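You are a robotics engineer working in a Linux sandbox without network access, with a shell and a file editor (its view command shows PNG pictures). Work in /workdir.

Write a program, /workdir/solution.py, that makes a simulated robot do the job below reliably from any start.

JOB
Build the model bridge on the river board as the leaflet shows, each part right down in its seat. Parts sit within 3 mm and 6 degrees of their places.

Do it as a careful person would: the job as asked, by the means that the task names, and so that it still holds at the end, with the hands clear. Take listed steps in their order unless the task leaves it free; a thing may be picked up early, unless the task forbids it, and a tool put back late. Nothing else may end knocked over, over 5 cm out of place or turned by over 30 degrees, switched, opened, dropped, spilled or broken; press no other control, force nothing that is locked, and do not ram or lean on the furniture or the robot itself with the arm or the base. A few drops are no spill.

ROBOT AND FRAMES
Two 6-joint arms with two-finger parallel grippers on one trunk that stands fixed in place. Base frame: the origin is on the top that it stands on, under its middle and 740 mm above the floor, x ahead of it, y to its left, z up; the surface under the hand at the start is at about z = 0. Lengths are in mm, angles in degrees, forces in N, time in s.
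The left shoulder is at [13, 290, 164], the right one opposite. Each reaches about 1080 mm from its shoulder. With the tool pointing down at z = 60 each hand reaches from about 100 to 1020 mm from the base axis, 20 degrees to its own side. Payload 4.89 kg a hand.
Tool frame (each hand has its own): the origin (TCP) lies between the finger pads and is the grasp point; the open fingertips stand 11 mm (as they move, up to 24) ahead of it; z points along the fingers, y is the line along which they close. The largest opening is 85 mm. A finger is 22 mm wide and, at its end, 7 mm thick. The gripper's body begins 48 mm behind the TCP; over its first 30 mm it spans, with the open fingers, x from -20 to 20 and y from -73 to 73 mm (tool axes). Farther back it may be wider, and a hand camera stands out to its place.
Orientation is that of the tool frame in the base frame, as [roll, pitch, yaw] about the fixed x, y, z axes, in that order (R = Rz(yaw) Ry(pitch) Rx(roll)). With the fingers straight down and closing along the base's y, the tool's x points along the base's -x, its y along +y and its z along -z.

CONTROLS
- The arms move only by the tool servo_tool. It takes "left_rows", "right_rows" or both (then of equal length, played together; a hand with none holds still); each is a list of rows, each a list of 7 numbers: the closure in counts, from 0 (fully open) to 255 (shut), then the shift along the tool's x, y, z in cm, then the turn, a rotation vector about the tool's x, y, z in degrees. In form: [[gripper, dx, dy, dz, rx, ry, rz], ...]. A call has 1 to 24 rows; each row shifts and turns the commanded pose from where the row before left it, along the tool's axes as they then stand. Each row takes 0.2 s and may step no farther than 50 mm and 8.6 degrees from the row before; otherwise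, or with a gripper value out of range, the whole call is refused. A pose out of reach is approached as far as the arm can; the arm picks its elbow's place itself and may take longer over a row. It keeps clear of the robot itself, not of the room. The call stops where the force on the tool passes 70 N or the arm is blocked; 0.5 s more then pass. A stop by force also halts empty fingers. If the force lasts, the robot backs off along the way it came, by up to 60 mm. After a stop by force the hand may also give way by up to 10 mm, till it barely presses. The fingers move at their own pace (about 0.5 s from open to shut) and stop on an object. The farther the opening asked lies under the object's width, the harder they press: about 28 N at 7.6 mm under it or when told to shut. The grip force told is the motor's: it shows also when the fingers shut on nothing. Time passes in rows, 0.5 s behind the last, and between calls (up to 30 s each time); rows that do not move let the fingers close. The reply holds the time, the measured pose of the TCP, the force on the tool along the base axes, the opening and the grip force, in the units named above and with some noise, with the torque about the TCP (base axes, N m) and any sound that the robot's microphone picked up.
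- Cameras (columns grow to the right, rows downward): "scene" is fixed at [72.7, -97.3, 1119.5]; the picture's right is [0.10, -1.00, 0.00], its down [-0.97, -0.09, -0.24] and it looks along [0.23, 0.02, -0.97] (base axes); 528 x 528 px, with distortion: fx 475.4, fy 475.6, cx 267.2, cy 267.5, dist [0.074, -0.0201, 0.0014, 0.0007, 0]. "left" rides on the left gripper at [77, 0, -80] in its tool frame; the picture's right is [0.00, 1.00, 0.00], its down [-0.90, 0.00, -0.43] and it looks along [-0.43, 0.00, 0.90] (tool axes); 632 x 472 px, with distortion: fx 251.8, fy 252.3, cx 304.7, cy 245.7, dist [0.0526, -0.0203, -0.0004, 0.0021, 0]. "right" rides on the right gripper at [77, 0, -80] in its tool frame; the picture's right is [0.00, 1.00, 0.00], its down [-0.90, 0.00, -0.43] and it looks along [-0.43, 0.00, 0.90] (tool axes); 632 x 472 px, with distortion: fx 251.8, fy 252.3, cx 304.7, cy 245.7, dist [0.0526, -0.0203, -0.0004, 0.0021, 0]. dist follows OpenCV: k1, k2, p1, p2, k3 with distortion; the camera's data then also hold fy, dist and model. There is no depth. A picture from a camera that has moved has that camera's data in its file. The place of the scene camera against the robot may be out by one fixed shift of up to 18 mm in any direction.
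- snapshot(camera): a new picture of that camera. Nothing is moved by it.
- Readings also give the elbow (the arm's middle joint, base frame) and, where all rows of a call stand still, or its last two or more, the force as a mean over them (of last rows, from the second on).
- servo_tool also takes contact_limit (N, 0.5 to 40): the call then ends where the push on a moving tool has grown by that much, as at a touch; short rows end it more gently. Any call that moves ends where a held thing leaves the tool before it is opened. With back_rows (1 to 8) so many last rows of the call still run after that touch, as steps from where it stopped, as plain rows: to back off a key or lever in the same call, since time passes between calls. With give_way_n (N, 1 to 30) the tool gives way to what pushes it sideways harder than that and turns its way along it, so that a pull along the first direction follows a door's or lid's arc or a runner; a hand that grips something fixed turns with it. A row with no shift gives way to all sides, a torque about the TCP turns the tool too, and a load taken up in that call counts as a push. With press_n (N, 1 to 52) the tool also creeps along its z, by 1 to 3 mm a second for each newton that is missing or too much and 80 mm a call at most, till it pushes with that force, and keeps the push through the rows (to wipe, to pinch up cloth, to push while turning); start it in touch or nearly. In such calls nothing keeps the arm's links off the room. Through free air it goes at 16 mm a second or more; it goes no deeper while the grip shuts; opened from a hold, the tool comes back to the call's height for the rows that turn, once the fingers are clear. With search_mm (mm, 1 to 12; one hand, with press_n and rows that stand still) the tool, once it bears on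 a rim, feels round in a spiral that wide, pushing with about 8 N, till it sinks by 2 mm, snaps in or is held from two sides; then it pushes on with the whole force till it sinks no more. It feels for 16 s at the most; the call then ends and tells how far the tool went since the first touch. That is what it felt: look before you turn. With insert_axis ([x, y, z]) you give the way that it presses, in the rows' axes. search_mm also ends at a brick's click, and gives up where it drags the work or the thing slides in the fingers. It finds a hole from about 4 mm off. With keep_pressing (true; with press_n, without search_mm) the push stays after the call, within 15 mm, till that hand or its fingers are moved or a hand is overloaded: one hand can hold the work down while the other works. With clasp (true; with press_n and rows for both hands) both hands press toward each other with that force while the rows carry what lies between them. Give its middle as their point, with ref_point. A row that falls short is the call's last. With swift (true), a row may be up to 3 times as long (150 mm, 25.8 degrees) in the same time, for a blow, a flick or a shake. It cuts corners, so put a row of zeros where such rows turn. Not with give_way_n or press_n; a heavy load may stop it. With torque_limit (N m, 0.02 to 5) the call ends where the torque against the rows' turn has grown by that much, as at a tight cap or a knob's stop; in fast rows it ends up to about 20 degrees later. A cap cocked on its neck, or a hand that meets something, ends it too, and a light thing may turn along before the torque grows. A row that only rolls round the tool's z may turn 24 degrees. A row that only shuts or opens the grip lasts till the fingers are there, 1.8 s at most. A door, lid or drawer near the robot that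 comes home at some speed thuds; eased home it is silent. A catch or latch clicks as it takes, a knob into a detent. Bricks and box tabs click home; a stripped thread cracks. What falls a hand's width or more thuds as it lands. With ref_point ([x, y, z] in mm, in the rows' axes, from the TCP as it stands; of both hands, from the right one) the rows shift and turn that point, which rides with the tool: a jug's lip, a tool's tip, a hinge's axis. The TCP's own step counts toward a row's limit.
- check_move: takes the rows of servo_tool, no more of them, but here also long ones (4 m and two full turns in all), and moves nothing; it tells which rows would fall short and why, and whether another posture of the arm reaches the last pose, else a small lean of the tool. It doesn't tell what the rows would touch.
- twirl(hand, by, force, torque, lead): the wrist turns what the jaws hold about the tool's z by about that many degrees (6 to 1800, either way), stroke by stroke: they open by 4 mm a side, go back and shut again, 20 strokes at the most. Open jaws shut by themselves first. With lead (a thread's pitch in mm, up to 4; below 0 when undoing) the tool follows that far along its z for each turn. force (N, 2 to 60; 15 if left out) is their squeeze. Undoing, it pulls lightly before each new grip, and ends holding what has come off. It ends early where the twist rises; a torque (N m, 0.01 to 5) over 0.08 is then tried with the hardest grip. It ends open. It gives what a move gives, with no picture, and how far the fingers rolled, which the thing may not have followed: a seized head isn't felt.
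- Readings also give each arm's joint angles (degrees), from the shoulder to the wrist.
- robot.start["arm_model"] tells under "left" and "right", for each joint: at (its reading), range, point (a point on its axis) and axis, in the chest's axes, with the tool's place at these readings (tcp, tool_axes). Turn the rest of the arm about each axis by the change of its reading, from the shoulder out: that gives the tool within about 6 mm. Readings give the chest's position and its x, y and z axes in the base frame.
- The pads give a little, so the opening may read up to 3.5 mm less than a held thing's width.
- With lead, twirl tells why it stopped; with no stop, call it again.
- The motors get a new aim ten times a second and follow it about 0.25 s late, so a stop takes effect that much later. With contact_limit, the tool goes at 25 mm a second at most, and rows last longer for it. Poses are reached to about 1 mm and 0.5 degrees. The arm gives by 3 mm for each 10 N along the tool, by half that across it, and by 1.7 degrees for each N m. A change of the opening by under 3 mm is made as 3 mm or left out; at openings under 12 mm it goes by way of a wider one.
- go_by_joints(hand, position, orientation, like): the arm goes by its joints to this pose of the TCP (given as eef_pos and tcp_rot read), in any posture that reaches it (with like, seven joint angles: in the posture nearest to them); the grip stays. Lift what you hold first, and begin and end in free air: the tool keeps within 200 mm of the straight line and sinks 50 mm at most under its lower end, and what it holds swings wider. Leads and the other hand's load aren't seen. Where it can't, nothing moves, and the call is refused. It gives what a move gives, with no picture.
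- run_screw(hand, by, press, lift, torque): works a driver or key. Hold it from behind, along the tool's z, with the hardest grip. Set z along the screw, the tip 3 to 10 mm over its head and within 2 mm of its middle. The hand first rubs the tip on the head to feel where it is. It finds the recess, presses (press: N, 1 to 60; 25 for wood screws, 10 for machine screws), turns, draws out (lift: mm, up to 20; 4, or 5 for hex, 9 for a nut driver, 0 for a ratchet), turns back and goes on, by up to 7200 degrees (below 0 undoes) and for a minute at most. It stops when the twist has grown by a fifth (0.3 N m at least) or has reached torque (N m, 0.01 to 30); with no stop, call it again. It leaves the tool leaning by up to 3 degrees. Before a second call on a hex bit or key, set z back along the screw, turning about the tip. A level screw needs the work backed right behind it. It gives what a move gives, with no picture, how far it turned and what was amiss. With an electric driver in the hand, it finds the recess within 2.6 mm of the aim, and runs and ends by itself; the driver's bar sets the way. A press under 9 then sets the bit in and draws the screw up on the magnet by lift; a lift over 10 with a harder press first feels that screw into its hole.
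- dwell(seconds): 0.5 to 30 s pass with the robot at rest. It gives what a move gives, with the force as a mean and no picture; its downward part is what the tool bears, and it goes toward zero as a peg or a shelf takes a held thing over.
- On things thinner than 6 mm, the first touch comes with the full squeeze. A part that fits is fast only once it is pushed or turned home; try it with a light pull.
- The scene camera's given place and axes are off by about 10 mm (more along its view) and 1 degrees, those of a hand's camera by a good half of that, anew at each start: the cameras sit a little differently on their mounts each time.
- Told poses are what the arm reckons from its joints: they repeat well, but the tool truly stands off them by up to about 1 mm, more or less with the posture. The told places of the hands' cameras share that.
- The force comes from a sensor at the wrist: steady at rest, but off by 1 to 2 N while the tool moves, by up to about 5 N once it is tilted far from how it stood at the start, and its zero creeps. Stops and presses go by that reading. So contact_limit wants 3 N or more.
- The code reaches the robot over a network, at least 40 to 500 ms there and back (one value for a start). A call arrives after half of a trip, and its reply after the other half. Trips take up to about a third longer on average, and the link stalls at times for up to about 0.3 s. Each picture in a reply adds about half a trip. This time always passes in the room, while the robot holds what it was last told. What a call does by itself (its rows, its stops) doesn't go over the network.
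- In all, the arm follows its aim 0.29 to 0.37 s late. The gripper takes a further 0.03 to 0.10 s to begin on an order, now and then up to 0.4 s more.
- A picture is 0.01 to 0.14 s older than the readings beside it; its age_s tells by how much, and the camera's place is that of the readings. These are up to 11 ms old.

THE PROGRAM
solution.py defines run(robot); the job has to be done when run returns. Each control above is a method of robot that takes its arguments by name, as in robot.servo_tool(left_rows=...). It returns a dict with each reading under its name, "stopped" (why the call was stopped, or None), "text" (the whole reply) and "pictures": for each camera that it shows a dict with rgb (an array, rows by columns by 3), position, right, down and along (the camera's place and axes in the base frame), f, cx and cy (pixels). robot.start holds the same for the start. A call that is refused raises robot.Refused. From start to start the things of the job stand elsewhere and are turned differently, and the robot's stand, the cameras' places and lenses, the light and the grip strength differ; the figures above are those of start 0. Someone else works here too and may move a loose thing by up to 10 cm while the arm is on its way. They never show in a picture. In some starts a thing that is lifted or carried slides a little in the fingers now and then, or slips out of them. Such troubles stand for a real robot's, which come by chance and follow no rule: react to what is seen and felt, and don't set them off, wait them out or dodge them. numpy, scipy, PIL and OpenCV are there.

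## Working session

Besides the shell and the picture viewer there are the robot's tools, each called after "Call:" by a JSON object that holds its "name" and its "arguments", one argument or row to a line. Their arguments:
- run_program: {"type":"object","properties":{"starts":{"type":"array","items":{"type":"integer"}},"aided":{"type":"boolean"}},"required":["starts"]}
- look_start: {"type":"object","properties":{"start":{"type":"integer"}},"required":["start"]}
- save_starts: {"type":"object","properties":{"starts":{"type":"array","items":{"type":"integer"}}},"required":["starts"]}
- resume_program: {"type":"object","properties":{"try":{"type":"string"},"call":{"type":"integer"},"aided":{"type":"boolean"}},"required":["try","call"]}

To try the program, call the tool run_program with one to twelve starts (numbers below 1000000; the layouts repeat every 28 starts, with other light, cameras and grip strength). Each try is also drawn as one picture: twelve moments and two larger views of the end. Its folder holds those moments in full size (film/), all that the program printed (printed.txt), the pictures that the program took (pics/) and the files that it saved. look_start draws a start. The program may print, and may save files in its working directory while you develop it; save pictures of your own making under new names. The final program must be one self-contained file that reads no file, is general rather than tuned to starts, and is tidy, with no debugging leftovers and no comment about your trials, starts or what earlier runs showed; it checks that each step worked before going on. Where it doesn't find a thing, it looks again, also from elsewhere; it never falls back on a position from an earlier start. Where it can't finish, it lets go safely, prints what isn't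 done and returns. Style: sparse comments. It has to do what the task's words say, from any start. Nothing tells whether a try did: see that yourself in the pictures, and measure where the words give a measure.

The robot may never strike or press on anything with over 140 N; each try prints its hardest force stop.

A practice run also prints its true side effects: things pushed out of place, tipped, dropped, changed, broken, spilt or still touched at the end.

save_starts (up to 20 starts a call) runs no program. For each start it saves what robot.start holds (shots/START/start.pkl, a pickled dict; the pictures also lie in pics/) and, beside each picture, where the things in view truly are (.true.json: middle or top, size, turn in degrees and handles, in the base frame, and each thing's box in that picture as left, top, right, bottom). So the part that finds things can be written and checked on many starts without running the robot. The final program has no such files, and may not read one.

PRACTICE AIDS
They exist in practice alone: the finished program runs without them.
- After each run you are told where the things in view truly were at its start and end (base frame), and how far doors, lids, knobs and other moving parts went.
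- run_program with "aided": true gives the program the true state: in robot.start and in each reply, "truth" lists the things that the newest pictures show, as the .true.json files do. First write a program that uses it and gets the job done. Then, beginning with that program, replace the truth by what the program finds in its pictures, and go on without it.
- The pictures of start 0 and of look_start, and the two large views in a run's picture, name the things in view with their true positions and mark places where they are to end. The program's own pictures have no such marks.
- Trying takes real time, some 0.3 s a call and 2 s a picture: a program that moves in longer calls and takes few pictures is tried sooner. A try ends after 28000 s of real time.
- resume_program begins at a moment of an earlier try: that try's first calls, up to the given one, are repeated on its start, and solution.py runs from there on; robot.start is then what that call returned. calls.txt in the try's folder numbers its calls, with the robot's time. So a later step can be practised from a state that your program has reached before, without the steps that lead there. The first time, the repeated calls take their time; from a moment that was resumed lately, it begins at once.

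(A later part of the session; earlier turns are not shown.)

```bash
cd /workdir && cat src/d_vision.py
```

```text
# ---------------------------------------------------------------- seeing

# Log colour ratios (red to green, both to blue), measured from the table's.
CHROMA = {"table": (0.0, 0.0), "stone": (-0.01, 0.07), "road": (-0.10, -0.15), "paper": (-0.06, -0.07),
          "white": (-0.06, -0.05), "wood": (0.11, 0.30), "green": (-0.43, 0.26), "blue": (-0.45, -0.55),
          "red": (0.85, 0.45), "yellow": (0.16, 1.10), "any": (0.0, 0.0)}
# Where each colour's pixels lie: across and along the drift of the light's colour, and in brightness.
WINDOWS = {"stone": ((-0.12, -0.09, -0.038, -0.018), (-0.04, 0.0, 0.18, 0.26)),
           "road": ((-0.07, -0.04, 0.03, 0.06), (-0.35, -0.25, -0.1, -0.05), (-2.0, -1.5, 0.25, 0.45)),
           "paper": ((-0.09, -0.06, -0.012, 0.005), (-0.2, -0.14, -0.02, 0.02), (-0.1, 0.15, 3, 4)),
           "wood": ((-0.22, -0.16, -0.03, 0.01), (0.13, 0.2, 0.5, 0.62)),
           "green": ((-0.9, -0.75, -0.42, -0.28), (0.0, 0.12, 0.4, 0.52)),
           "blue": ((-0.35, -0.25, 0.02, 0.08), (-1.2, -0.9, -0.3, -0.15)),
           "red": ((0.3, 0.45, 1.2, 1.5), (0.1, 0.25, 0.9, 1.2)),
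           "yellow": ((-1.5, -1.2, -0.28, -0.19), (0.38, 0.5, 2.2, 2.6))}
COLOURS = list(CHROMA)
CHROMAS = np.array(list(CHROMA.values()))
VIVID = [COLOURS.index(c) for c in ("road", "green", "blue", "red", "yellow")]


def sample(image, uv):
    flat = uv.reshape(-1, 2).astype(np.float32)
    rows = np.resize(flat, (len(flat) // 1024 + 1, 1024, 2))
    values = cv2.remap(image, rows, None, cv2.INTER_LINEAR, borderMode=cv2.BORDER_CONSTANT)
    return values.reshape(-1, *image.shape[2:])[:len(flat)].reshape(uv.shape[:-1] + image.shape[2:])


def cast(eye, rays, solids):
    """For each ray the depth, colour, face normal and index of the first solid that it meets."""
    depth, colour = np.full(len(rays), np.inf), np.zeros(len(rays), int)
    normal, index = np.zeros((len(rays), 3)), np.full(len(rays), -1)
    ways = unit(rays)
    for i, solid in enumerate(solids):
        middle = solid.points.mean(0) - eye
        spare = middle @ middle - ((solid.points - middle - eye) ** 2).sum(1).max()
        near = np.flatnonzero(ways @ middle > (np.sqrt(spare) if spare > 0 else -np.inf))
        if len(near):
            t, face = solid.meet(eye, rays[near])
            first = t < depth[near]
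            hit = near[first]
            depth[hit], colour[hit], index[hit] = t[first], COLOURS.index(solid.colour), i
            normal[hit] = UP if solid.round else solid.planes[face[first], :3]
    return depth, colour, normal, index


def told_place(picture):
    T = np.eye(4)
    T[:3, :3] = Rotation.from_matrix(np.column_stack([picture[k] for k in ("right", "down", "along")])).as_matrix()
    T[:3, 3] = picture["position"]
    return T


class Camera:
    """A pinhole at a pose, with the parts of the picture that the robot leaves free."""

    def __init__(self, picture, T):
        self.focal, self.centre = np.array([picture["f"], picture["fy"]]), np.array([picture["cx"], picture["cy"]])
        self.size, self.T = np.array(picture["rgb"].shape[1::-1]), T

    def project(self, points):
        local = (points - self.T[:3, 3]) @ self.T[:3, :3]
        return local[..., :2] / np.maximum(local[..., 2:], 5.0) * self.focal + self.centre, local[..., 2]

    def rays(self, uv):
        return np.c_[(uv - self.centre) / self.focal, np.ones(len(uv))] @ self.T[:3, :3].T

    def on_level(self, uv, z):
        rays = self.rays(uv)
        return self.T[:3, 3] + rays * ((z - self.T[2, 3]) / np.minimum(rays[:, 2], -0.05))[:, None]

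    def cover(self, mask, points, value):
        depth = self.project(points)[1] - 8
        front, back = points[depth > 0], points[depth <= 0]
        if len(front):
            share = depth[depth > 0, None] / (depth[depth > 0, None] - depth[depth <= 0])
            cut = front[:, None] + share[..., None] * (back - front[:, None])
            uv = self.project(np.r_[front, cut.reshape(-1, 3)])[0]
            cv2.fillConvexPoly(mask, cv2.convexHull(uv.round().astype(np.int32)), value)


class View(Camera):
    """One picture, straightened and prepared for finding colours and edges."""

    def __init__(self, picture, told, mount, tints, gripper, links):
        super().__init__(picture, told @ mount)
        self.told = told
        K = np.array([[self.focal[0], 0, self.centre[0]], [0, self.focal[1], self.centre[1]], [0, 0, 1]])
        maps = cv2.initUndistortRectifyMap(K, np.array(picture["dist"], float), None, K, tuple(self.size), cv2.CV_32FC1)
        self.rgb = cv2.remap(picture["rgb"], *maps, cv2.INTER_CUBIC, borderMode=cv2.BORDER_REPLICATE)
        free = cv2.remap(np.ones(self.rgb.shape[:2], np.uint8), *maps, cv2.INTER_NEAREST)
        ball = unit(box_points((-1, 0, 1), (-1, 0, 1), (-1, 0, 1)))
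        for a, b, radius in links:
            self.cover(free, np.vstack([a + (b - a) * t + (radius + 4) * ball for t in (0, 0.25, 0.5, 0.75, 1)]), 0)
        self.room = cv2.erode(free, np.ones((5, 5)), borderValue=0).astype(np.float32)
        for solid in gripper:
            self.cover(free, solid.points, 0)
        self.free = cv2.erode(free, np.ones((13, 13)), borderValue=1) * self.room
        self.gripper = gripper

        sharp = cv2.GaussianBlur(self.rgb.astype(np.float32), (0, 0), 0.6)
        self.scale = cv2.GaussianBlur(sharp.mean(2), (0, 0), 3.0) + 25
        self.slopes = [cv2.Sobel(sharp, cv2.CV_32F, i, 1 - i, scale=1 / 8) for i in (1, 0)]
        logs = np.log(cv2.GaussianBlur(sharp, (0, 0), 0.8) + 4)
        chroma = np.dstack([logs[..., 0] - logs[..., 1], logs[..., :2].mean(2) - logs[..., 2]])
        self.light = logs.mean(2)

        # The table's tint is the commonest one in front of the robot; the camera's earlier pictures have a say too.
        u, v = box_points(np.arange(0, self.size[0], 5), np.arange(0, self.size[1], 5), (0,)).astype(int).T[:2]
        x, y, _ = self.on_level(np.c_[u, v], 0).T
        table = (self.free[v, u] > 0) & (x > -60) & (x < 450) & (np.abs(y) < 520)
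        bins = np.arange(-0.2, 0.45, 0.01)
        counts = ndimage.gaussian_filter(np.histogram2d(*chroma[v, u][table].T, bins=(bins, bins))[0], 2)
        if table.mean() > 0.2 or not tints:
            tints.append(bins[np.array(np.unravel_index(counts.argmax(), counts.shape))] + 0.005)
        self.grey = np.median(tints, 0).astype(np.float32)
        alike = (self.free[v, u] > 0) & (np.abs(chroma[v, u] - self.grey).max(1) < 0.04)
        if alike.mean() > 0.05:
            self.grey = np.median(chroma[v, u][alike], 0)
        self.chroma = chroma - self.grey
        self.light -= np.median(self.light[v, u][alike]) if alike.any() else 4.8

    def hide(self, solids):
        """Leaves out the part of the picture that a held thing covers."""
        mask = np.ones(self.free.shape, np.uint8)
        for solid in solids:
            self.cover(mask, solid.points, 0)
        self.free = self.free * cv2.erode(mask, np.ones((9, 9)), borderValue=1)

    def likeness(self):
        """For each colour, how much each pixel looks like it."""
        a, b = cv2.split(cv2.GaussianBlur(self.chroma, (0, 0), 0.7))
        maps = np.zeros((len(COLOURS), *a.shape), np.float16)
        for name, windows in WINDOWS.items():
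            shares = [np.interp(v, w, (0, 1, 1, 0)) for v, w in zip((a - 0.65 * b, b, self.light), windows)]
            maps[COLOURS.index(name)] = np.min(shares, 0)
        return maps


class Edges:
    """The bits of a shape's edges that ought to show in a view, and what the picture holds across each."""

    def __init__(self, view, shape, T, others, reach, held=False):
        points = apply(T, shape.points)
        uv, depth = view.project(points)
        along = view.project(points + shape.tangents @ T[:3, :3].T)[0] - uv
        normal = unit(along)[:, ::-1] * [1, -1]
        keep = (depth > 25) & (np.linalg.norm(along, axis=1) * depth > 0.3 * view.focal[0])
        keep = np.flatnonzero(keep & (sample(view.room if held else view.free, uv) > 0.99))
        uv, depth, normal = uv[keep], depth[keep], normal[keep]
        solids = [s.moved(T) for s in shape.solids] + others + (view.gripper if held else [])
        rays = view.rays(np.vstack([uv - 1.4 * normal, uv, uv + 1.4 * normal]))
        met, colour, face, index = (v.reshape(3, len(uv), *v.shape[1:]) for v in cast(view.T[:3, 3], rays, solids))
        own = (index >= 0) & (index < len(shape.solids))
        shown = (met[1] > depth - 0.8) & (own[0] | own[2]) & ~(~own & (met < depth - 1.5)).any(0)
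        shown &= ~(own & (colour == COLOURS.index("any")))[::2].any(0)
        crease = (colour[0] == colour[2]) & own[0] & own[2]
        shown &= ~crease | (dot(face[0], face[2]) < 0.8)
        keep, uv, depth, normal = keep[shown], uv[shown], depth[shown], normal[shown]
        self.uv, self.normal, self.count = uv, normal, len(uv)
        self.weight = shape.weights[keep] * np.where(crease[shown], 0.6, 1.0) * np.where(points[keep, 2] < 3, 0.4, 1.0)
        self.outward = (own[0] * 1.0 - own[2])[shown]

        pull = np.c_[normal * view.focal, -dot(normal, uv - view.centre)] / depth[:, None] @ view.T[:3, :3].T @ T[:3, :3]
        self.jacobian = np.c_[pull, np.radians(np.cross(shape.points[keep], pull))]
        self.reach = reach
        across = uv[:, None] + np.arange(-reach - 2, reach + 3)[:, None] * normal[:, None]
        (gx, gy), (nx, ny) = (sample(g, across) for g in view.slopes), normal.T[:, :, None, None]
        steep, sideways = gx * nx + gy * ny, gx * ny - gy * nx
        colour, own = colour[::2, shown], own[::2, shown]
        contrast = CHROMAS[colour[1]] - CHROMAS[colour[0]]
        size = np.linalg.norm(contrast, axis=1)[:, None]

        # Next to a strong colour, a mix of the channels that is blind to the other side ignores its shading too.
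        a, b = (CHROMAS[colour] + view.grey).transpose(2, 0, 1)
        tints = unit(np.exp(np.stack([a / 2, -a / 2, -b], -1)))
        vivid = (own & np.isin(colour, VIVID)).astype(float)
        sign = (vivid[1] - vivid[0])[:, None] * (size > 0.35)
        mix = sign * (np.where(sign > 0, tints[1], tints[0]) - dot(*tints)[:, None] * np.where(sign > 0, tints[0], tints[1]))
        slope, sideways = (np.where(sign != 0, dot(g, unit(mix)[:, None]), np.sqrt((g * g).mean(-1))) for g in (steep, sideways))
        rounded = (colour == COLOURS.index("stone")).all(0)
        slope[rounded] = 1.4 * ndimage.gaussian_filter1d(slope[rounded], 1.3)
        faint = np.where(sign != 0, 0.012 + 0.04 * np.linalg.norm(mix, axis=1)[:, None], 0.016)
        strength = (np.maximum(slope - 0.7 * np.abs(sideways), 0) / (sample(view.scale, across) + 1e-3))[:, 2:-2] ** 2
        chroma = sample(view.chroma, across)
        share = dot(chroma[:, 4:] - chroma[:, :-4], contrast[:, None]) / (size ** 2 + 1e-9)
        doubt = np.clip(1 - size / 0.25, 0.05, 1)
        before, middle, after = slope[:, 1:-3], slope[:, 2:-2], slope[:, 3:-1]
        peak = (middle > before) & (middle >= after) & (sample(view.room, across)[:, 2:-2] > 0.99)
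        self.response = peak * strength / (strength + faint ** 2) * (doubt + (1 - doubt) * np.clip(share / 0.35, 0, 1))
        offset = 0.5 * (before - after) / np.minimum(before - 2 * middle + after, -1e-6)
        self.place = np.arange(-reach, reach + 1) + np.clip(offset, -0.5, 0.5)

    def votes(self, changes, blur):
        """How well the picture bears out each of these small changes of the pose."""
        table = cv2.GaussianBlur(self.response * self.weight[:, None], (2 * int(3 * blur) + 1, 1), blur) * blur * 2.5
        table = np.pad(np.minimum(table, 1), ((0, 0), (1, 1))).astype(np.float32)
        at = np.clip((changes @ self.jacobian.T + self.reach + 1.5).astype(int), 0, 2 * self.reach + 2)
        return table[np.arange(self.count), at].sum(1)

    def matches(self, change, width):
        expected = self.jacobian @ change[:6] + self.outward * change[6]
        score = self.response * np.exp(-0.5 * ((self.place - expected[:, None]) / width) ** 2)
        best = np.arange(self.count), score.argmax(1)
        return self.place[best], score[best] * self.weight


class Fit:
    """A shape's pose, drawn onto the edges in some views.

    spread: how far the guess may be off along and about the shape's axes; search: how far to scan for it."""

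    def __init__(self, views, shape, guess, spread, others=(), search=(0, 0, 0, 0, 0, 0), held=False):
        self.T, self.shape, others = guess, shape, list(others)
        search = np.array(search, float)
        for span in (search, search / 3) if search.any() else ():
            edges = [Edges(v, shape, self.T, others, 24, held) for v in views]
            jacobian = np.vstack([e.jacobian for e in edges])
            if len(jacobian) < 12:
                break
            pixels = span * np.sqrt((jacobian ** 2).mean(0))
            blur = max(1.0, pixels.max() / 9)
            steps = [np.linspace(-s, s, 2 * int(np.ceil(p / blur)) + 1) for s, p in zip(span, pixels)]
            changes = np.stack(np.meshgrid(*steps), -1).reshape(-1, 6).astype(np.float32)
            votes = sum(e.votes(changes, blur) for e in edges if e.count)
            self.T = self.T @ twist(changes[(votes * (1 - 0.03 * ((changes / (search + 1e-9)) ** 2).sum(1))).argmax()])
        # A seventh unknown lets the whole outline seem a little fatter or thinner than it is.
        prior = np.diag(1 / np.r_[spread, 0.25] ** 2)
        for widths in ((2.0, 1.5, 1.2, 1.0), (1.2, 0.9, 0.7, 0.7)):
            self.edges = [Edges(v, shape, self.T, others, 5, held) for v in views]
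            jacobian, change = np.vstack([np.c_[e.jacobian, e.outward] for e in self.edges]), np.zeros(7)
            for width in widths:
                place, weight = map(np.concatenate, zip(*(e.matches(change, width) for e in self.edges)))
                trust = weight / (0.3 ** 2 * max(1.0, weight.sum() / 40))
                normal = jacobian.T * trust @ jacobian + prior
                change = np.linalg.solve(normal, jacobian.T * trust @ place - prior @ np.r_[untwist(inv(guess) @ self.T), 0])
            self.T = self.T @ twist(change)
        self.count = len(jacobian)
        self.support = weight.sum() / max(sum(e.weight.sum() for e in self.edges), 8)
        self.covariance = np.linalg.inv(normal)[:6, :6]
        self.doubt = np.sqrt(np.diag(self.covariance))


class Template:
    """A shape as spots of colour within a ring that is free of its main colour, from any side."""

    def __init__(self, shape):
        self.shape, self.known = shape, np.zeros(18 * 16, bool)
        self.points, self.colours = np.zeros((18 * 16, 120, 3), np.float32), np.zeros((18 * 16, 120), int)
        self.stride = float(np.clip(shape.size[:2].min() / 4, 4, 20))
        spots, colours, area = self.spots(UP)
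        shares = np.bincount(colours, minlength=len(COLOURS)) / len(colours)
        self.main = int(np.argmax(shares * np.where(np.array(COLOURS) == "wood", 0.1, 1)))
        self.level, self.area = spots[colours == self.main, 2].mean(), area * shares[self.main]
        self.painted = np.vstack([s.points for s in shape.solids if s.colour == COLOURS[self.main]])

    def spots(self, toward):
        across = np.linalg.svd(toward[None])[2][1:]
        flat = self.shape.hull.points @ across.T
        lattice = np.arange(300)[:, None] * [0.7549, 0.5698] % 1
        eye = 1e5 * toward
        rays = ((flat.min(0) + lattice * np.ptp(flat, axis=0)) @ across - eye) / 1e5
        depth, colour, _, index = cast(eye, rays, self.shape.solids)
        shown = (index >= 0) & np.isin(colour, [COLOURS.index(c) for c in WINDOWS])
        return eye + rays[shown] * depth[shown, None], colour[shown], shown.mean() * np.ptp(flat, axis=0).prod()

    def aspects(self, towards):
        """Spots and their colours as seen from each of these directions."""
        x, y, z = unit(towards).T
        keys = (np.round(np.degrees(np.arctan2(y, x)) / 20) % 18 * 16 + np.round(np.degrees(np.arccos(z)) / 12)).astype(int)
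        for key in np.unique(keys[~self.known[keys]]):
            toward = pose(yaw=20 * (key // 16), pitch=12 * (key % 16))[:3, 2]
            spots, colours, _ = self.spots(toward)
            ways = disc(1, 0, 24)[:, :2] @ np.linalg.svd(toward[None])[2][1:]
            corners = (self.painted[(ways @ self.painted.T).argmax(1)] + self.stride * ways)[np.r_[:24, 0]]
            run = np.r_[0, np.linalg.norm(np.diff(corners, axis=0), axis=1).cumsum()]
            ring = np.column_stack([np.interp(np.linspace(0, run[-1], 40, endpoint=False), run, c) for c in corners.T])
            self.points[key], self.known[key] = np.r_[np.resize(spots, (80, 3)), ring], True
            self.colours[key] = np.r_[np.resize(colours, 80), np.full(40, self.main)]
        return self.points[keys], self.colours[keys]

    def scores(self, views, poses):
        """For each pose: how well the colours agree, and what share of the spots is in sight."""
        turns, places, agreement, seen = poses[:, :3, :3], poses[:, :3, 3], 0, 0
        for view in views:
            points, colours = self.aspects(np.einsum("nji,nj->ni", turns, view.T[:3, 3] - places) - self.shape.middle)
            uv = view.project(points @ turns.transpose(0, 2, 1) + places[:, None])[0]
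            u, v = (np.clip(uv[..., i] + 0.5, 0, view.size[i] - 1).astype(int) for i in (0, 1))
            free = view.free[v, u]
            alike = view.likeness[colours, v, u] * free
            agreement += alike[:, :80].mean(1) - alike[:, 80:].mean(1)
            seen += free[:, :80].mean(1)
        return agreement / np.maximum(seen, 0.6), seen

    def agreement(self, views, T):
        return [float(v[0]) for v in self.scores(views, T[None])]

    def judged(self, views, fit):
        fit.colour, fit.seen = self.agreement(views, fit.T)
        fit.merit = fit.support + 0.5 * fit.colour
        return fit

    def seeds(self, view, unexplained, colour=None):
        """Places of the patches of its main colour that are near enough and of a likely size."""
        mask = ((view.likeness[COLOURS.index(colour) if colour else self.main] > 0.5) & unexplained).astype(np.uint8)
        mask = cv2.morphologyEx(mask, cv2.MORPH_OPEN, np.ones((3, 3)))
        labels = cv2.connectedComponents(cv2.dilate(mask, np.ones((5, 5))))[1]
        found = []
        for i, box in enumerate(ndimage.find_objects(labels), 1):
            v, u = np.nonzero((labels[box] == i) & (mask[box] > 0))
            points = view.on_level(np.c_[u + box[1].start, v + box[0].start], self.level)
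            area = (view.project(points)[1] ** 3).sum() / view.focal.prod() / max(view.T[2, 3] - self.level, 30)
            middle = np.median(points, 0)
            near = np.linalg.norm(middle - view.T[:3, 3]) < 500 + self.shape.size.max()
            if area > 0.15 * self.area and len(u) > 25 and near:
                found.append((abs(np.log(area / self.area)), middle))
        return [middle for _, middle in sorted(found, key=lambda f: f[0])[:6]]

    def guesses(self, views, seed, yaws=None):
        """The few likeliest poses round a seed, upright on the table."""
        turn = float(np.clip(1200 / self.shape.size[:2].max(), 5, 15))
        yaws = np.arange(0, self.shape.period, turn) if yaws is None else yaws

        def scan(middle, reach, stride, yaws):
            steps = stride * np.arange(-int(reach / stride), int(reach / stride) + 1)
            grid = box_points(middle[0] + steps, middle[1] + steps, yaws)
            return grid, self.scores(views, twists(grid * [1, 1, 0], grid * UP))[0]

        grid, score = scan(seed, 0.45 * self.shape.size.max(), 1.5 * self.stride, yaws)
        found, least = [], max(0.3, 0.75 * score.max())
        while len(found) < 3 and score.max() > least:
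            best = grid[score.argmax()]
            alike = np.abs(wrap(grid[:, 2] - best[2], self.shape.period)) < 25
            score[alike & (np.linalg.norm((grid - best)[:, :2], axis=1) < 2.4 * self.stride)] = 0
            near, fine = scan(best, 1.5 * self.stride, self.stride / 2, best[2] + np.arange(-3, 4) * turn / 2)
            x, y, yaw = near[fine.argmax()]
            found.append(pose(x, y, 0, yaw))
        return found

    def find(self, views, seed, yaws=None):
        """The best fit round a seed, upright on the table."""
        search = (self.stride, self.stride, 0, 0, 0, np.clip(900 / self.shape.size.max(), 3, 12))
        fits = [Fit(views, self.shape, T, (10, 10, 1, 0.3, 0.3, 8), search=search) for T in self.guesses(views, seed, yaws)]
        return max((self.judged(views, fit) for fit in fits), key=lambda fit: fit.merit, default=None)

    def tumbled_guesses(self, views, eye, seed):
        """The few likeliest poses of any kind on the line from the eye through a seed, by trial and improvement."""
        rng, n, size, centring = np.random.default_rng(0), 4000, self.shape.size.max(), pose(*-self.shape.middle)
        spins = Rotation.random(n, rng).as_rotvec(degrees=True)
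        spins[::2] = np.array([[0, 0, 0], [90, 0, 0], [-90, 0, 0], [0, 90, 0], [0, -90, 0], [180, 0, 0]])[rng.integers(6, size=n // 2)]
        places = seed + (eye - seed) / (eye - seed)[2] * (2 + rng.exponential(35, (n, 1)) - seed[2])
        poses = twists(places + rng.normal(0, 0.08 * size, (n, 3)) * [1, 1, 0], UP * rng.uniform(0, 360, (n, 1))) @ twists(0 * spins, spins)
        poses = poses[np.argsort(-self.scores(views, poses @ centring)[0])[:48]]
        for step in (1, 1, 0.7, 0.7, 0.5, 0.5, 0.3, 0.3):
            changes = step * rng.normal(0, [0.06 * size] * 3 + [12] * 3, (40, 6)) * (rng.random((40, 6)) < 0.5)
            changes[0] = 0
            trials = poses[:, None] @ twists(changes[:, :3], changes[:, 3:])
            scores = self.scores(views, trials.reshape(-1, 4, 4) @ centring)[0].reshape(len(poses), -1)
            poses = trials[np.arange(len(poses)), scores.argmax(1)]
        found, scores = [], scores.max(1)
        for i in np.argsort(-scores):
            corners = apply(poses[i] @ centring, self.shape.hull.points)
            if scores[i] > max(0.3, 0.7 * scores.max()) and all(
                    np.linalg.norm(corners[:, None] - apply(T, self.shape.hull.points), axis=2).min(1).max() > 0.12 * size for T in found):
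                found.append(poses[i] @ centring)
        return found[:5]

    def refit(self, views, T, others):
        """A fit in all six ways."""
        turn = np.clip(700 / self.shape.size[[[1, 2], [0, 2], [0, 1]]].max(1), 4, 12)
        for search in ((4, 4, 4, 0, 0, 0), (0, 0, 0, *turn), (2, 2, 2, 0, 0, 0)):
            fit = Fit(views, self.shape, T, (5, 5, 5, 8, 8, 8), others, search)
            T = fit.T
        return self.judged(views, fit)

    def find_tumbled(self, views, eye, seed, others):
        """The best fit of any kind; colours tell little of which way up a part lies, so each guess is flipped as well."""
        def flips(T):
            return [turned(T, 180 * axis, apply(T, self.shape.middle)) for axis in T[:3, :3].T[:1 + 2 * (self.shape.period == 360)]]

        fits = [self.refit(views, T, others) for T in self.tumbled_guesses(views, eye, seed)]
        fits = sorted(fits, key=lambda fit: -fit.merit)[:2]
        fits += [self.refit(views, T, others) for fit in fits for T in flips(fit.T)]
        return max((fit for fit in fits if self.shape.lowest(fit.T) > -4), key=lambda fit: fit.merit, default=None)


template = functools.cache(Template)


def calibrate(sightings, board):
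    """The mounts of the cameras and the place of the board that best explain its fits in views from many sides."""
    cameras = sorted({sighting[0] for sighting in sightings})
    terms = []
    for camera, told, seen, covariance in sightings:
        lever = inv(seen)
        sway = np.column_stack([untwist(lever @ twist(v) @ inv(lever)) for v in np.diag([0.35] * 3 + [0.04] * 3)])
        spread = covariance + sway @ sway.T
        terms.append((6 * cameras.index(camera) + 3, told, seen, np.linalg.inv(np.linalg.cholesky(spread))))

    def errors(x):
        place = board @ pose(x[0], x[1], 0, x[2])
        misses = [w @ untwist(inv(told @ twist(x[i:i + 6]) @ seen) @ place) for i, told, seen, w in terms]
        return np.concatenate(misses + [(x[3:].reshape(-1, 6) / [5, 5, 5, 0.6, 0.6, 0.6]).ravel()])

    x = least_squares(errors, np.zeros(3 + 6 * len(cameras)), loss="soft_l1", f_scale=2.0).x
    return {c: twist(x[3 + 6 * i:9 + 6 * i]) for i, c in enumerate(cameras)}, board @ pose(x[0], x[1], 0, x[2])
```

```bash
cd /workdir && cat src/e_motion.py src/f_grips.py
```

```text
# ---------------------------------------------------------------- moving

class Setback(Exception):
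    """A step did not work out. lost: the shape that has gone missing, and where it was last known to be."""

    def __init__(self, text, lost=None):
        super().__init__(text)
        self.lost = lost


class Load:
    """A part in a hand: its shape, its pose in the tool's frame, its width between the pads, and whether that pose is sure."""

    def __init__(self, shape, T, width, sure=True):
        self.shape, self.T, self.width, self.sure = shape, T, width, sure


def carried_cloud(load):
    if load:
        return np.r_[hand_cloud(load.width)[::4], apply(load.T, load.shape.cloud[::3]), apply(load.T, load.shape.hull.points)]
    return hand_cloud(85)[::4]


def rest_poses(hand):
    poses = []
    for angle, span, z in itertools.product((10, -15, 35, -40, 60, -80, -120, -160, 90, 120), (400, 300), (380, 500)):
        a = -SIDE[hand] * angle
        poses.append(tool(*(SHOULDER[hand] + apply(pose(yaw=a), [span, 0, 0]))[:2], z, a))
    return [T for T, slack in zip(poses, Posture(hand, poses).slack()) if slack > 10]


def crossings(hand, A, B, wide):
    """Simple ways from A to B: straight, round the shoulder, and by a stop nearer to it or farther out."""
    for span, arc in itertools.product((None, 400, 520, 330)[:1 + 3 * wide], (False, True)):
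        stops = [A, B]
        if span:
            half = sweep(hand, A, B, True)
            stops.insert(1, half[(len(half) - 1) // 2].copy())
            stops[1][:2, 3] = SHOULDER[hand][:2] + span * unit(stops[1][:2, 3] - SHOULDER[hand][:2])
        yield stops, arc


class Arms:
    """Plays paths on the arms and keeps track of the commanded poses."""

    def __init__(self, robot, room):
        self.robot, self.reading, self.room = robot, robot.start, room
        self.aim = {h: self.measured(h) for h in HANDS}
        self.doubt = dict.fromkeys(HANDS, 0.3)
        self.opening, self.load = dict.fromkeys(HANDS, 85), dict.fromkeys(HANDS)
        self.rests = {h: rest_poses(h) for h in HANDS}

    def measured(self, hand):
        return pose(*self.reading[hand + "_eef_pos"], *self.reading[hand + "_tcp_rot"][::-1])

    def gap(self, hand):
        return self.reading[hand + "_finger_gap"]

    def force(self, hand):
        return np.array(self.reading.get(hand + "_mean force") or self.reading[hand + "_wrist_force"], float)

    def rows(self, hand, poses):
        steps = [untwist(inv(a) @ b) * [0.1, 0.1, 0.1, 1, 1, 1] for a, b in zip([self.aim[hand]] + poses, poses)]
        return [[255 - 3 * self.opening[hand], *map(float, step)] for step in steps]

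    def play(self, hand, poses=(), still=0, retreating=False, **options):
        """Runs through the poses; tells whether a touch ended the move."""
        path = [T for a, b in itertools.pairwise([self.aim[hand], *poses]) for T in between(a, b, 49, 8.5)]
        poses = path + [path[-1] if path else self.aim[hand]] * still
        for i in range(0, len(poses), 24):
            chunk, start, load = poses[i:i + 24], self.aim[hand], self.load[hand]
            try:
                self.reading = self.robot.servo_tool(**{hand + "_rows": self.rows(hand, chunk)}, **options)
            except self.robot.Refused as refusal:
                raise Setback(f"a move of the {hand} hand was refused: {refusal}") from None
            stop, end, reached = self.reading["stopped"] or "", chunk[-1], self.measured(hand)
            touched = "as much as was asked" in stop
            if touched:
                way = unit(end[:3, 3] - start[:3, 3])
                self.aim[hand] = shifted(end, way * (way @ (reached - end)[:3, 3]))
            elif "press_n" in options:
                self.aim[hand], self.doubt[hand] = raised(reached, -0.36 * self.force(hand)[2]), 4.0
            elif stop or np.abs(untwist(inv(end) @ reached)).max() > 8:
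                self.aim[hand], self.doubt[hand], stop = reached, 4.0, stop or "it fell short"
            else:
                self.aim[hand] = end
            if load and ("left the tool" in stop or self.gap(hand) < load.width - 4):
                self.load[hand] = None
                raise Setback(f"the {load.shape.name} slipped out of the {hand} hand", (load.shape, apply(reached @ load.T, load.shape.middle)))
            if touched:
                return True
            if stop:
                passed = [start] + chunk
                last = np.argmin([np.linalg.norm(untwist(inv(T) @ reached)) for T in passed])
                if not retreating:
                    self.play(hand, [passed[max(0, last - 1)]], retreating=True)
                raise Setback(f"the {hand} hand was stopped: {stop}")
        if path and still and not options:
            # Resting poses scatter about the commanded one, so their running mean tells where that lies.
            gain = self.doubt[hand] / (self.doubt[hand] + 1)
            self.aim[hand] = self.aim[hand] @ twist(gain * untwist(inv(self.aim[hand]) @ self.measured(hand)))
            self.doubt[hand] = gain + 0.05
        return False

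    def line(self, hand, goal, step=30.0, still=0, **options):
        return self.play(hand, between(self.aim[hand], goal, step), still, **options)

    def press(self, hand, force, poses=(), still=4):
        self.play(hand, poses, still, press_n=force, insert_axis=[float(v) for v in -self.aim[hand][2, :3]])

    def press_home(self, hand):
        for _ in range(4):
            self.press(hand, 9)
            if self.force(hand)[2] > 6:
                return

    def set_fingers(self, hand, opening):
        self.opening[hand] = min(85, opening)
        if opening:
            self.load[hand] = None
        self.play(hand, still=2)

    def rise(self, hand, height):
        """Goes straight up to this height, or as far toward it as the arm can."""
        poses = [raised(self.aim[hand], dz) for dz in np.arange(0, height - self.aim[hand][2, 3] + 10, 20)]
        if len(poses) > 1:
            slack = Posture(hand, poses).slack()
            slack = np.minimum(slack, Posture(hand, poses).slack_to(Posture(OTHER[hand], self.aim[OTHER[hand]])))
            self.line(hand, poses[np.cumprod(slack >= min(0, slack[0] - 1)).sum() - 1], still=2)

    def reachable(self, hand, poses):
        spaced = [poses[i] for i in np.unique(np.linspace(0, len(poses) - 1, 25).round().astype(int)[1:])]
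        try:
            return "fall short" not in self.robot.check_move(**{hand + "_rows": self.rows(hand, spaced)})["text"]
        except self.robot.Refused:
            return False

    def routes(self, hand, start, goal, load, solids):
        """Ways that rise, cross over and come down again, clear of the solids and of the arm itself. Loads stay low."""
        cloud, ends, clutter = carried_cloud(load), Posture(hand, [start, goal], load), [self.room.clutter]
        low = [apply(T, cloud)[:, 2].min() for T in (start, goal)]
        slack = min(0.0, ends.slack().min() - 1)
        link_room = min(14.0, link_clearance(Posture(hand, start), solids + clutter) - 2)
        margin = min(12.0, clearance(raised(start, max(0.0, 120 - low[0])), cloud, solids) - 5, clearance(goal, cloud, solids) - 1)

        def ways(level, plain):
            A, B = (raised(T, max(0.0, level - z)) for T, z in zip((start, goal), low))
            for stops, arc in crossings(hand, A, B, level >= 120) if plain else ((way, False) for way in detours(hand, A, B, load, slack)):
                across = [T for a, b in itertools.pairwise(stops) for T in sweep(hand, a, b, arc)]
                path = (between(start, A, 30) + [A] if A[2, 3] > start[2, 3] + 1 else []) + across
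                path += [B] + between(B, goal, 35) if B[2, 3] > goal[2, 3] else []
                posture = Posture(hand, path, load)
                if posture.slack().min() >= slack and np.abs(np.diff(posture.roll)).max(initial=0) < 90:
                    if link_clearance(posture, solids + clutter) > link_room:
                        dense = [T for a, b in itertools.pairwise([A] + across) for T in between(a, b, 16, 6)]
                        if clearance(dense, cloud, solids + clutter * (level < 120)) > margin:
                            yield path

        found = False
        if link_clearance(Posture(hand, goal), solids + clutter) > link_room:
            for level in [24, 42, 66, 98] * bool(load) + [120, 160, 220, 300]:
                for path in ways(level, True):
                    found = True
                    yield path
            if not found:
                yield from ways(140, False)

    def refuges(self, hand, coming):
        """Poses in which this arm would be clear of the other one's coming postures; the present one comes first."""
        return [T for T in [self.aim[hand]] + self.rests[hand] if all(p.slack_to(Posture(hand, T)).min() > 0 for p in coming)]

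    def make_way(self, hand, coming):
        return any(T is self.aim[hand] or not self.load[hand] and self.travel(hand, T, polite=True) for T in self.refuges(hand, coming)[:6])

    def retire(self, hand):
        return any(self.travel(hand, T, polite=True) for T in self.rests[hand][:8])

    def travel(self, hand, goal, then=(), polite=False):
        """Goes to the goal through free air; the poses in then, which are to follow, have to be open as well."""
        other, then, load = OTHER[hand], list(then), self.load[hand]
        for i, path in enumerate(itertools.islice(self.routes(hand, self.aim[hand], goal, load, self.room.obstacles()), 12)):
            posture = Posture(hand, path + then, load)
            if posture.slack_to(Posture(other, self.aim[other])).min() > 0 or not polite and i < 3 and self.make_way(other, [posture]):
                if self.reachable(hand, path + then):
                    self.play(hand, path, still=2)
                    return True
        return False
# ---------------------------------------------------------------- grips

# Holds for seating a part: heading of the hand, width, height of the fingertips, places along the pads, cost.
HOLDS = {PIER: [(90, 24, 12, (0,), 0), (0, 56, 12, (0,), 2)],
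         DECK: [(0, 58, 2.5, (0, 20, -20, 40, -40), 0)],
         TRUSS: [(0, 6, 44, (0, 21, -21, 40, -40), 0)],
         BEAM: [(90, 10, 4, (0,), 0)],
         RAMP: [(0, 44, 11.5, (14, 26, 38), 0)]}
# Holds from any side: a turn that takes y to the closing line, the width, and points midway between the pads.
ANY_HOLDS = {PIER: [(pose(yaw=90), 24, [(0, y, 17) for y in (0, 14, -14)]), (pose(), 56, [(0, 0, 17)])],
             DECK: [(pose(), 58, [(x, 0, 7) for x in (0, 40, -40, 75, -75)])],
             TRUSS: [(pose(roll=90), 72, [(x, 0, 36) for x in (21, -21, 45, -45)]),
                     (pose(), 6, [(0, 0, 54), (40, 0, 54), (-40, 0, 54), (0, 0, 14), (55, 0, 14), (-55, 0, 14)])],
             BEAM: [(pose(yaw=90), 10, [(0, y, 11) for y in (0, 16, -16)]), (pose(), 62, [(0, 0, 10)]), (pose(roll=90), 20, [(0, 0, 10)])],
             RAMP: [(pose(), 44, [(14, 0, 16), (36, 0, 22)]), (pose(roll=90, pitch=-10), 39, [(20, 0, 17.6)])]}
# How a part can be laid on the table, upright first.
LIES = {PIER: [pose(), pose(pitch=90), pose(pitch=-90), pose(roll=90), pose(roll=-90)],
        DECK: [pose(), pose(roll=180)],
        TRUSS: [pose(), pose(roll=90), pose(roll=-90)],
        BEAM: [pose(), pose(pitch=90), pose(pitch=-90)],
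        RAMP: [pose(), pose(pitch=90)]}


class Grip:
    """A way to hold a shape: the tool's pose in the shape's frame, and the width between the pads."""

    def __init__(self, T, width, cost):
        self.T, self.width, self.cost = T, width, cost
        self.tips = apply(T, box_points((-11, 11), (-width / 2 - 7, width / 2 + 7), (fingertip(width),)))


@functools.cache
def grips(shape):
    found = []
    for yaw, width, low, places, cost in HOLDS[shape]:
        for place, flip, tilt in itertools.product(places, (0, 180), (0, 10, -10, 20, -20, 30, -30, 40, -40)):
            z = low + 10 * np.cos(np.radians(tilt)) + 11 * abs(np.sin(np.radians(tilt)))
            T = pose(yaw=yaw) @ tool(place, 0, z, flip, tilt) @ pose(z=10 - fingertip(width))
            if clearance(T, hand_cloud(width + 6), shape.bodies) > 2:
                found.append(Grip(T, width, cost + (abs(place - places[0]) / 18) ** 1.5))
    return found


@functools.cache
def any_grips(shape):
    """Grips from all round, the cheaper the more of the pads bears on the part."""
    found = []
    for turn, width, points in ANY_HOLDS[shape]:
        pads = box_points((width / 2 - 1.5, 1.5 - width / 2), np.arange(-10, 11, 2), fingertip(width) - np.arange(0.75, 30, 1.5))[:, [1, 0, 2]]
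        offsets = [twist((aside, 0, depth - fingertip(width), 0, 0, 0)) for aside in (0, 4, -4, 8, -8) for depth in (9, 5, 2.2, 0, -2, -4.5)]
        for point, angle in itertools.product(points, range(0, 360, 15)):
            side = pose(*point) @ turn @ pose(pitch=angle)
            for T in side @ np.array(offsets):
                area = 3 * (shape.hull.distance(apply(T, pads)) < 0).reshape(2, -1).sum(1).min()
                if area > 45:
                    cost = 200 / area + np.linalg.norm(point - shape.middle) / 60
                    found += [Grip(T, width, cost), Grip(T @ np.diag([-1, -1, 1, 1]), width, cost)]
    return found


def tightness(room, ample):
    return np.where(room > 1.5, 4 * np.maximum(1 - room / ample, 0) ** 2, np.inf)


def stance_costs(hand, tools):
    """For each pose of the tool, how awkward it is for the arm to come down to it."""
    slack = np.min([Posture(hand, backed(tools, distance)).slack() for distance in (-2, 30, 60, 110)], 0)
    tilt, span = np.degrees(np.arccos(np.clip(-tools[:, 2, 2], -1, 1))), np.linalg.norm((tools[:, :3, 3] - SHOULDER[hand])[:, :2], axis=1)
    return tightness(slack, 20) + (tilt / 20) ** 2 + span / 700


def usable(shape, T, holds):
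    """The grips that come from above, more or less, and stay off what the shape rests on."""
    floor = shape.lowest(T) + 0.6 - T[2, 3]
    return [g for g in holds if T[2, :3] @ g.T[:3, 2] < -0.56 and (g.tips @ T[2, :3]).min() > floor]


def descent_room(hand, T, gap, solids):
    poses = [backed(T, distance) for distance in (3, 12, 25, 45, 70)]
    if link_clearance(Posture(hand, T), solids) < 16:
        return -99.0
    return clearance(poses, hand_cloud(gap), solids)
```

```bash
cd /workdir && cat src/g_room.py
```

```text
# ---------------------------------------------------------------- knowing the room

CELLS = box_points(np.arange(-160, 681, 40), np.arange(-960, 961, 40), (0,))
SIGHT = 520.0


class Thing:
    """What stands and moves as one: a loose part, the holder with its trusses, the board with what is built."""

    def __init__(self, shape, T, level=0.0, merit=1.0):
        self.shape, self.T, self.level, self.merit = shape, T, level, merit

    def upright(self):
        return pose(*self.T[:2, 3], self.level, heading(self.T))

    def without(self, index):
        rest = [member for i, member in enumerate(self.shape.members) if i != index]
        return [Thing(joined(self.shape.name, rest), self.T, self.level)] if rest else []


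class Clutter:
    """Coloured things that are no part of the kit, carved out of space by the views in which bare table shows."""
    STEP = np.array([12.0, 12.0, 24.0])
    points = np.array([[-160.0, -960.0, 4.0], [700.0, 960.0, 148.0]])

    def __init__(self):
        self.voxels = np.stack(np.meshgrid(*map(np.arange, self.points[0], self.points[1] + 1, self.STEP), indexing="ij"), -1)
        self.suspect, self.empty = np.zeros((2, *self.voxels.shape[:3]), bool)
        self.empty[..., -2:] = True
        self.gaps = np.full(self.empty.shape, 99.0)

    def carve(self, view, unexplained, screened):
        foreign = ((np.linalg.norm(view.chroma, axis=2) > 0.17) & (view.light > -1.2) & unexplained).astype(np.uint8)
        foreign = cv2.dilate(cv2.morphologyEx(foreign, cv2.MORPH_OPEN, np.ones((5, 5))), np.ones((9, 9)))
        uv, depth = view.project(self.voxels)
        seen = (depth > 50) & (depth < 600) & (sample(view.free * ~screened, uv) > 0.99)
        hit = sample(foreign, uv) > 0
        self.suspect |= seen & hit
        self.empty |= seen & ~hit
        filled = self.suspect & ~self.empty
        filled &= ndimage.binary_dilation(ndimage.binary_opening(filled[..., 0], np.ones((2, 2))), iterations=5)[..., None]
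        self.gaps = ndimage.distance_transform_edt(~filled, self.STEP) - 8 if filled.any() else self.gaps * 0 + 99

    def distance(self, points):
        return ndimage.map_coordinates(self.gaps, ((points - self.points[0]) / self.STEP).T, order=1, mode="nearest")


def bodies(things):
    return [body for thing in things for body in moved(thing.shape.bodies, thing.T)]


def solids(things):
    return [solid for thing in things for solid in moved(thing.shape.solids, thing.T)]


def outline(view, things):
    mask = np.zeros(view.free.shape, np.uint8)
    for body in bodies(things):
        view.cover(mask, body.points, 1)
    return cv2.dilate(mask, np.ones((7, 7))) > 0


def convincing(fit):
    """Edges and colours have to agree; glare may wash the colours out, and then the edges must be the clearer."""
    return fit is not None and fit.seen > 0.6 and (fit.support > 0.46 and fit.colour > 0.4
                                                  or fit.support > 0.64 and fit.colour > 0.1 and fit.count > 80)


def rough_board_fit(view, guess, least):
    """The board's pose as a camera sees it that may sit well off its told place."""
    fit = Fit([view], BOARD, guess, (10, 10, 10, 1, 1, 3), search=(12, 12, 0, 0, 0, 2))
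    fit = Fit([view], BOARD, fit.T, (10, 10, 10, 1, 1, 3), search=(4, 4, 14, 0, 0, 0))
    fit = Fit([view], BOARD, fit.T, (20, 20, 20, 3, 3, 3), search=(4, 4, 4, 0, 0, 0))
    return fit if fit.support > 0.6 and fit.count > least else None


def lookouts(hand, camera):
    """High poses of a hand, and which cells of the table each of them shows."""
    poses = np.array([tool(x, -SIDE[hand] * y, 325, yaw, tilt) for x, y, yaw, tilt in itertools.product(
        (0, 130, 260, 390), range(0, 781, 130), range(-120, 181, 60), (0, 20))])
    poses = poses[Posture(hand, poses).slack() > 10]
    posture, shown = Posture(hand, poses), []
    for T, a, b in zip(poses @ camera, posture.a, posture.b):
        x, y, z = apply(inv(T), CELLS).T
        seen = (np.abs(x) < 1.05 * z) & (y > -0.85 * z) & (y < np.maximum(0.15 * z, np.abs(x) - 0.3 * z))
        seen &= np.sqrt(x * x + y * y + z * z) < SIGHT
        gaps = segment_gap(T[:3, 3], CELLS[seen, None], np.r_[a[:5], MAST[0]], np.r_[b[:5], MAST[1]])
        seen[seen] = (gaps > np.r_[LINK_RADII[:5], MAST[2]] + 20).all(1)
        shown.append(seen)
    return poses, np.array(shown, np.float32)


class Room:
    """Looks round with the hand cameras and keeps track of what stands where."""

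    def __init__(self, robot):
        self.robot, self.arms = robot, Arms(robot, self)
        self.told = {h: inv(self.arms.measured(h)) @ told_place(robot.start["pictures"][h]) for h in HANDS}
        self.mounts, self.tints = {h: np.eye(4) for h in HANDS}, {h: [] for h in HANDS}
        self.site, self.things, self.sightings, self.recent = None, [], [], []
        self.looks, self.clutter = np.zeros(len(CELLS)), Clutter()
        self.lookouts = {h: lookouts(h, self.told[h]) for h in HANDS}

    def everything(self):
        return self.things + [self.site] * (self.site is not None)

    def bounds(self):
        """The wall behind the leaflet; until that is found, all the space where it might stand."""
        x, y = self.site.T[:2, 3] if self.site else (0.0, np.inf)
        backs = [t.T[0, 3] + 115 for t in self.things if t.shape is LEAFLET and abs(t.T[1, 3] - y) < 350]
        wall = [block((min(backs, default=max(570, x + 330)), 2000), (-2000, 2000), (0, 2000), "any")]
        return wall + [block((max(350, x + 130), 2000), (-2000, 2000), (0, 270), "any")] * (not backs)

    def obstacles(self):
        return bodies(self.everything()) + self.bounds()

    def others(self, thing):
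        return [t for t in self.everything() if t is not thing]

    def parts(self, shape):
        return [(t, i, t.T @ T) for t in self.things for i, (member, T) in enumerate(t.shape.members) if member is shape]

    def look(self, hand):
        picture = self.robot.snapshot(camera=hand)["pictures"][hand]
        T, links = self.arms.measured(hand), list(zip(*MAST))
        for h in HANDS:
            posture = Posture(h, self.arms.measured(h))
            links += list(zip(posture.a[0], posture.b[0], LINK_RADII))[:5 if h == hand else None]
        gripper = [Solid(apply(T, piece)) for piece in gripper_pieces(self.arms.gap(hand))]
        view = View(picture, T @ self.told[hand], self.mounts[hand], self.tints[hand], gripper, links)
        view.hand, view.tool = hand, T
        REC.view(view)  # dev
        return view

    def survey_look(self, hand):
        view = self.look(hand)
        self.recent = self.recent[-13:] + [view]
        uv, depth = view.project(CELLS)
        rays = CELLS - view.T[:3, 3]
        clear = cast(view.T[:3, 3], rays, bodies(t for t in self.everything() if t.shape.size[2] > 60))[0] > 0.97
        inside = sample(cv2.erode(view.free, np.ones((41, 41)), borderValue=0), uv) > 0.99
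        self.looks += inside & clear & (depth > 0) & (np.linalg.norm(rays, axis=1) < SIGHT)
        return view

    def look_further(self, focus, width, hands=HANDS):
        """Takes a picture from where most can be seen of what has been seen least."""
        want = np.exp(-(np.linalg.norm(CELLS[:, :2] - focus[:2], axis=1) / width) ** 2) * 0.3 ** self.looks
        want[CELLS[:, 0] > self.bounds()[0].points[:, 0].min()] = 0
        options = []
        for hand in hands:
            poses, shown = self.lookouts[hand]
            way = np.linalg.norm(poses[:, :3] - self.arms.aim[hand][:3], axis=1) @ [100, 100, 0, 1]
            options += [(cells @ want / (1 + d / 1500), hand, T, cells) for d, T, cells in zip(way, poses, shown)]
        obstacles = self.obstacles()
        options = (o for o in sorted(options, key=lambda o: -o[0]) if descent_room(o[1], o[2], 85, obstacles) > 20)
        for _, hand, T, cells in itertools.islice(options, 12):
            if self.arms.travel(hand, T):
                self.looks += 0.5 * cells
                trace("lookout", hand, T[:3, 3], heading(T) + 180)  # dev
                return self.survey_look(hand)
        raise Setback("there is no way to a place to look from")

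    def sight_board(self, view):
        """Adds a view of the bare board to those that tell how the cameras sit."""
        fit = self.site and rough_board_fit(view, self.site.T, 130)
        if not fit:
            seeds = template(BOARD).seeds(view, view.free > 0, 0.0)[:3]
            fits = (rough_board_fit(view, T, 190) for seed in seeds for T in template(BOARD).guesses([view], seed, 0.0))
            fit = next(filter(None, fits), None)
            if not fit:
                trace("no board")  # dev
                return False
            self.sightings, self.site = [], Thing(BOARD, fit.T)
        self.sightings.append((view.hand, view.told, inv(view.T) @ fit.T, fit.covariance))
        mounts, self.site.T = calibrate(self.sightings, self.site.upright())
        self.mounts.update(mounts)
        for v in self.recent:
            v.T = v.told @ self.mounts[v.hand]
        trace("board", view.hand, fit.count, fit.support, self.site.T[:2, 3], heading(self.site.T), untwist(mounts[view.hand]))  # dev
        return True

    def sighted(self, hand):
        return sum(sighting[0] == hand for sighting in self.sightings)

    def study_board(self, hand):
        """Looks at the board from several heights and sides."""
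        good = 0
        for z, yaw in ((280, 0), (200, 90), (135, 0), (135, -60), (200, -90), (160, 45), (240, -45)):
            board, obstacles = self.site.T, self.obstacles()
            facing = wrap(heading(board) + 90, 180) + SIDE[hand] * yaw
            for turn, along, tilt in itertools.product((0, 25, -25), (0, 70, -70, 140, -140), (0, 15)):
                back = (z + 80) * np.tan(np.radians(10 + tilt)) - 77
                T = pose(*apply(board, [along, 0, z]), facing + turn) @ tool(-back, 0, 0, 0, tilt)
                if Posture(hand, T).slack()[0] > 8 and descent_room(hand, T, 85, obstacles) > 20 and self.arms.travel(hand, T):
                    good += self.sight_board(self.survey_look(hand))
                    break
            if good == 4:
                return

    def find_leaflets(self, view):
        for seed in template(LEAFLET).seeds(view, self.unexplained(view), 0.0)[:3]:
            if not any(t.shape is LEAFLET and np.linalg.norm(seed[:2] - t.T[:2, 3]) < 230 for t in self.things):
                views = [v for v in self.recent if sample(v.free, v.project(seed[None])[0])[0] > 0.5][-5:] or [view]
                fit = template(LEAFLET).find(views, seed, yaws=np.arange(-15, 16, 5.0))
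                if fit and fit.support > 0.45 and fit.colour > 0.3:
                    trace("leaflet", fit.T[:2, 3], fit.support, fit.colour, fit.seen)  # dev
                    self.things.append(Thing(LEAFLET, fit.T))

    def unexplained(self, view):
        return ~outline(view, self.everything()) & (view.free > 0)

    def carve(self, view):
        self.clutter.carve(view, self.unexplained(view), outline(view, [t for t in self.things if t.shape is LEAFLET]))

    def in_plain_sight(self, view, thing):
        points = apply(thing.T, (thing.shape.hull.points + thing.shape.middle) / 2)
        uv, depth = view.project(points)
        rays = points - view.T[:3, 3]
        hidden = cast(view.T[:3, 3], rays, bodies(self.others(thing)))[0] < 1
        return ((sample(view.free, uv) > 0.5) & (depth > 30) & ~hidden).mean() > 0.7 and np.linalg.norm(rays[0]) < SIGHT

    def confirm(self, view, thing):
        """Measures a thing's place anew; tells whether it is still about there."""
        shape, around = thing.shape, solids(t for t in self.others(thing) if t.shape is not LEAFLET)
        fit = Fit([view], shape, thing.upright(), (5, 5, 0.7, 0.25, 0.25, 4), around, (4, 4, 0, 0, 0, min(5, 500 / shape.size.max())))
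        fit.colour, fit.seen = template(shape).agreement([view], fit.T)
        if not convincing(fit):
            trace("doubt", shape.name, fit.support, fit.colour, fit.seen, fit.count)  # dev
            fit = template(shape).find([view], thing.T[:3, 3], thing.level)
        if convincing(fit):
            trace("confirm", shape.name, fit.support, fit.colour, fit.seen, fit.count, untwist(inv(thing.T) @ fit.T))  # dev
            thing.T, thing.merit = fit.T, fit.support + fit.colour
        return convincing(fit)

    def digest(self, view, shapes):
        """Drops the things that a view shows to be gone, and adds those of these shapes that are new in it."""
        for thing in list(self.things):
            if thing.shape is not LEAFLET and self.in_plain_sight(view, thing):
                colour = template(thing.shape).agreement([view], thing.T)[0]
                if colour < 0.3 and not self.confirm(view, thing) and colour < 0.15:
                    trace("gone", thing.shape.name, thing.T[:2, 3], colour)  # dev
                    self.things.remove(thing)
        for shape in shapes:
            for seed in template(shape).seeds(view, self.unexplained(view), 0.0):
                fit = template(shape).find([view], seed)
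                if convincing(fit) and clearance(fit.T, shape.cloud, self.obstacles()) > -3:
                    trace("found", shape.name, fit.T[:2, 3], heading(fit.T), fit.support, fit.colour, fit.seen)  # dev
                    self.things.append(Thing(shape, fit.T, 0.0, fit.support + fit.colour))

    def explore(self):
        for hand in HANDS:
            self.arms.line(hand, raised(self.arms.aim[hand], max(0.0, 325 - self.arms.aim[hand][2, 3])), still=2)
        for _ in range(12):
            if self.sight_board(self.look_further(self.site.T[:3, 3] if self.site else np.array([220.0, 0.0]), 500)):
                break
        else:
            raise Setback("the river board was not found")
        for _ in range(4):
            self.find_leaflets(self.recent[-1])
            if len(self.bounds()) == 1:
                break
            self.look_further(self.site.T[:3, 3] + [280, 0, 0], 200)
        for hand in HANDS:
            self.study_board(hand)
        self.things = []
        for view in self.recent:
            self.find_leaflets(view)
        for view in self.recent:
            self.digest(view, (RACK, DECK, RAMP, BEAM, PIER))
        for view in self.recent:
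            self.carve(view)
```

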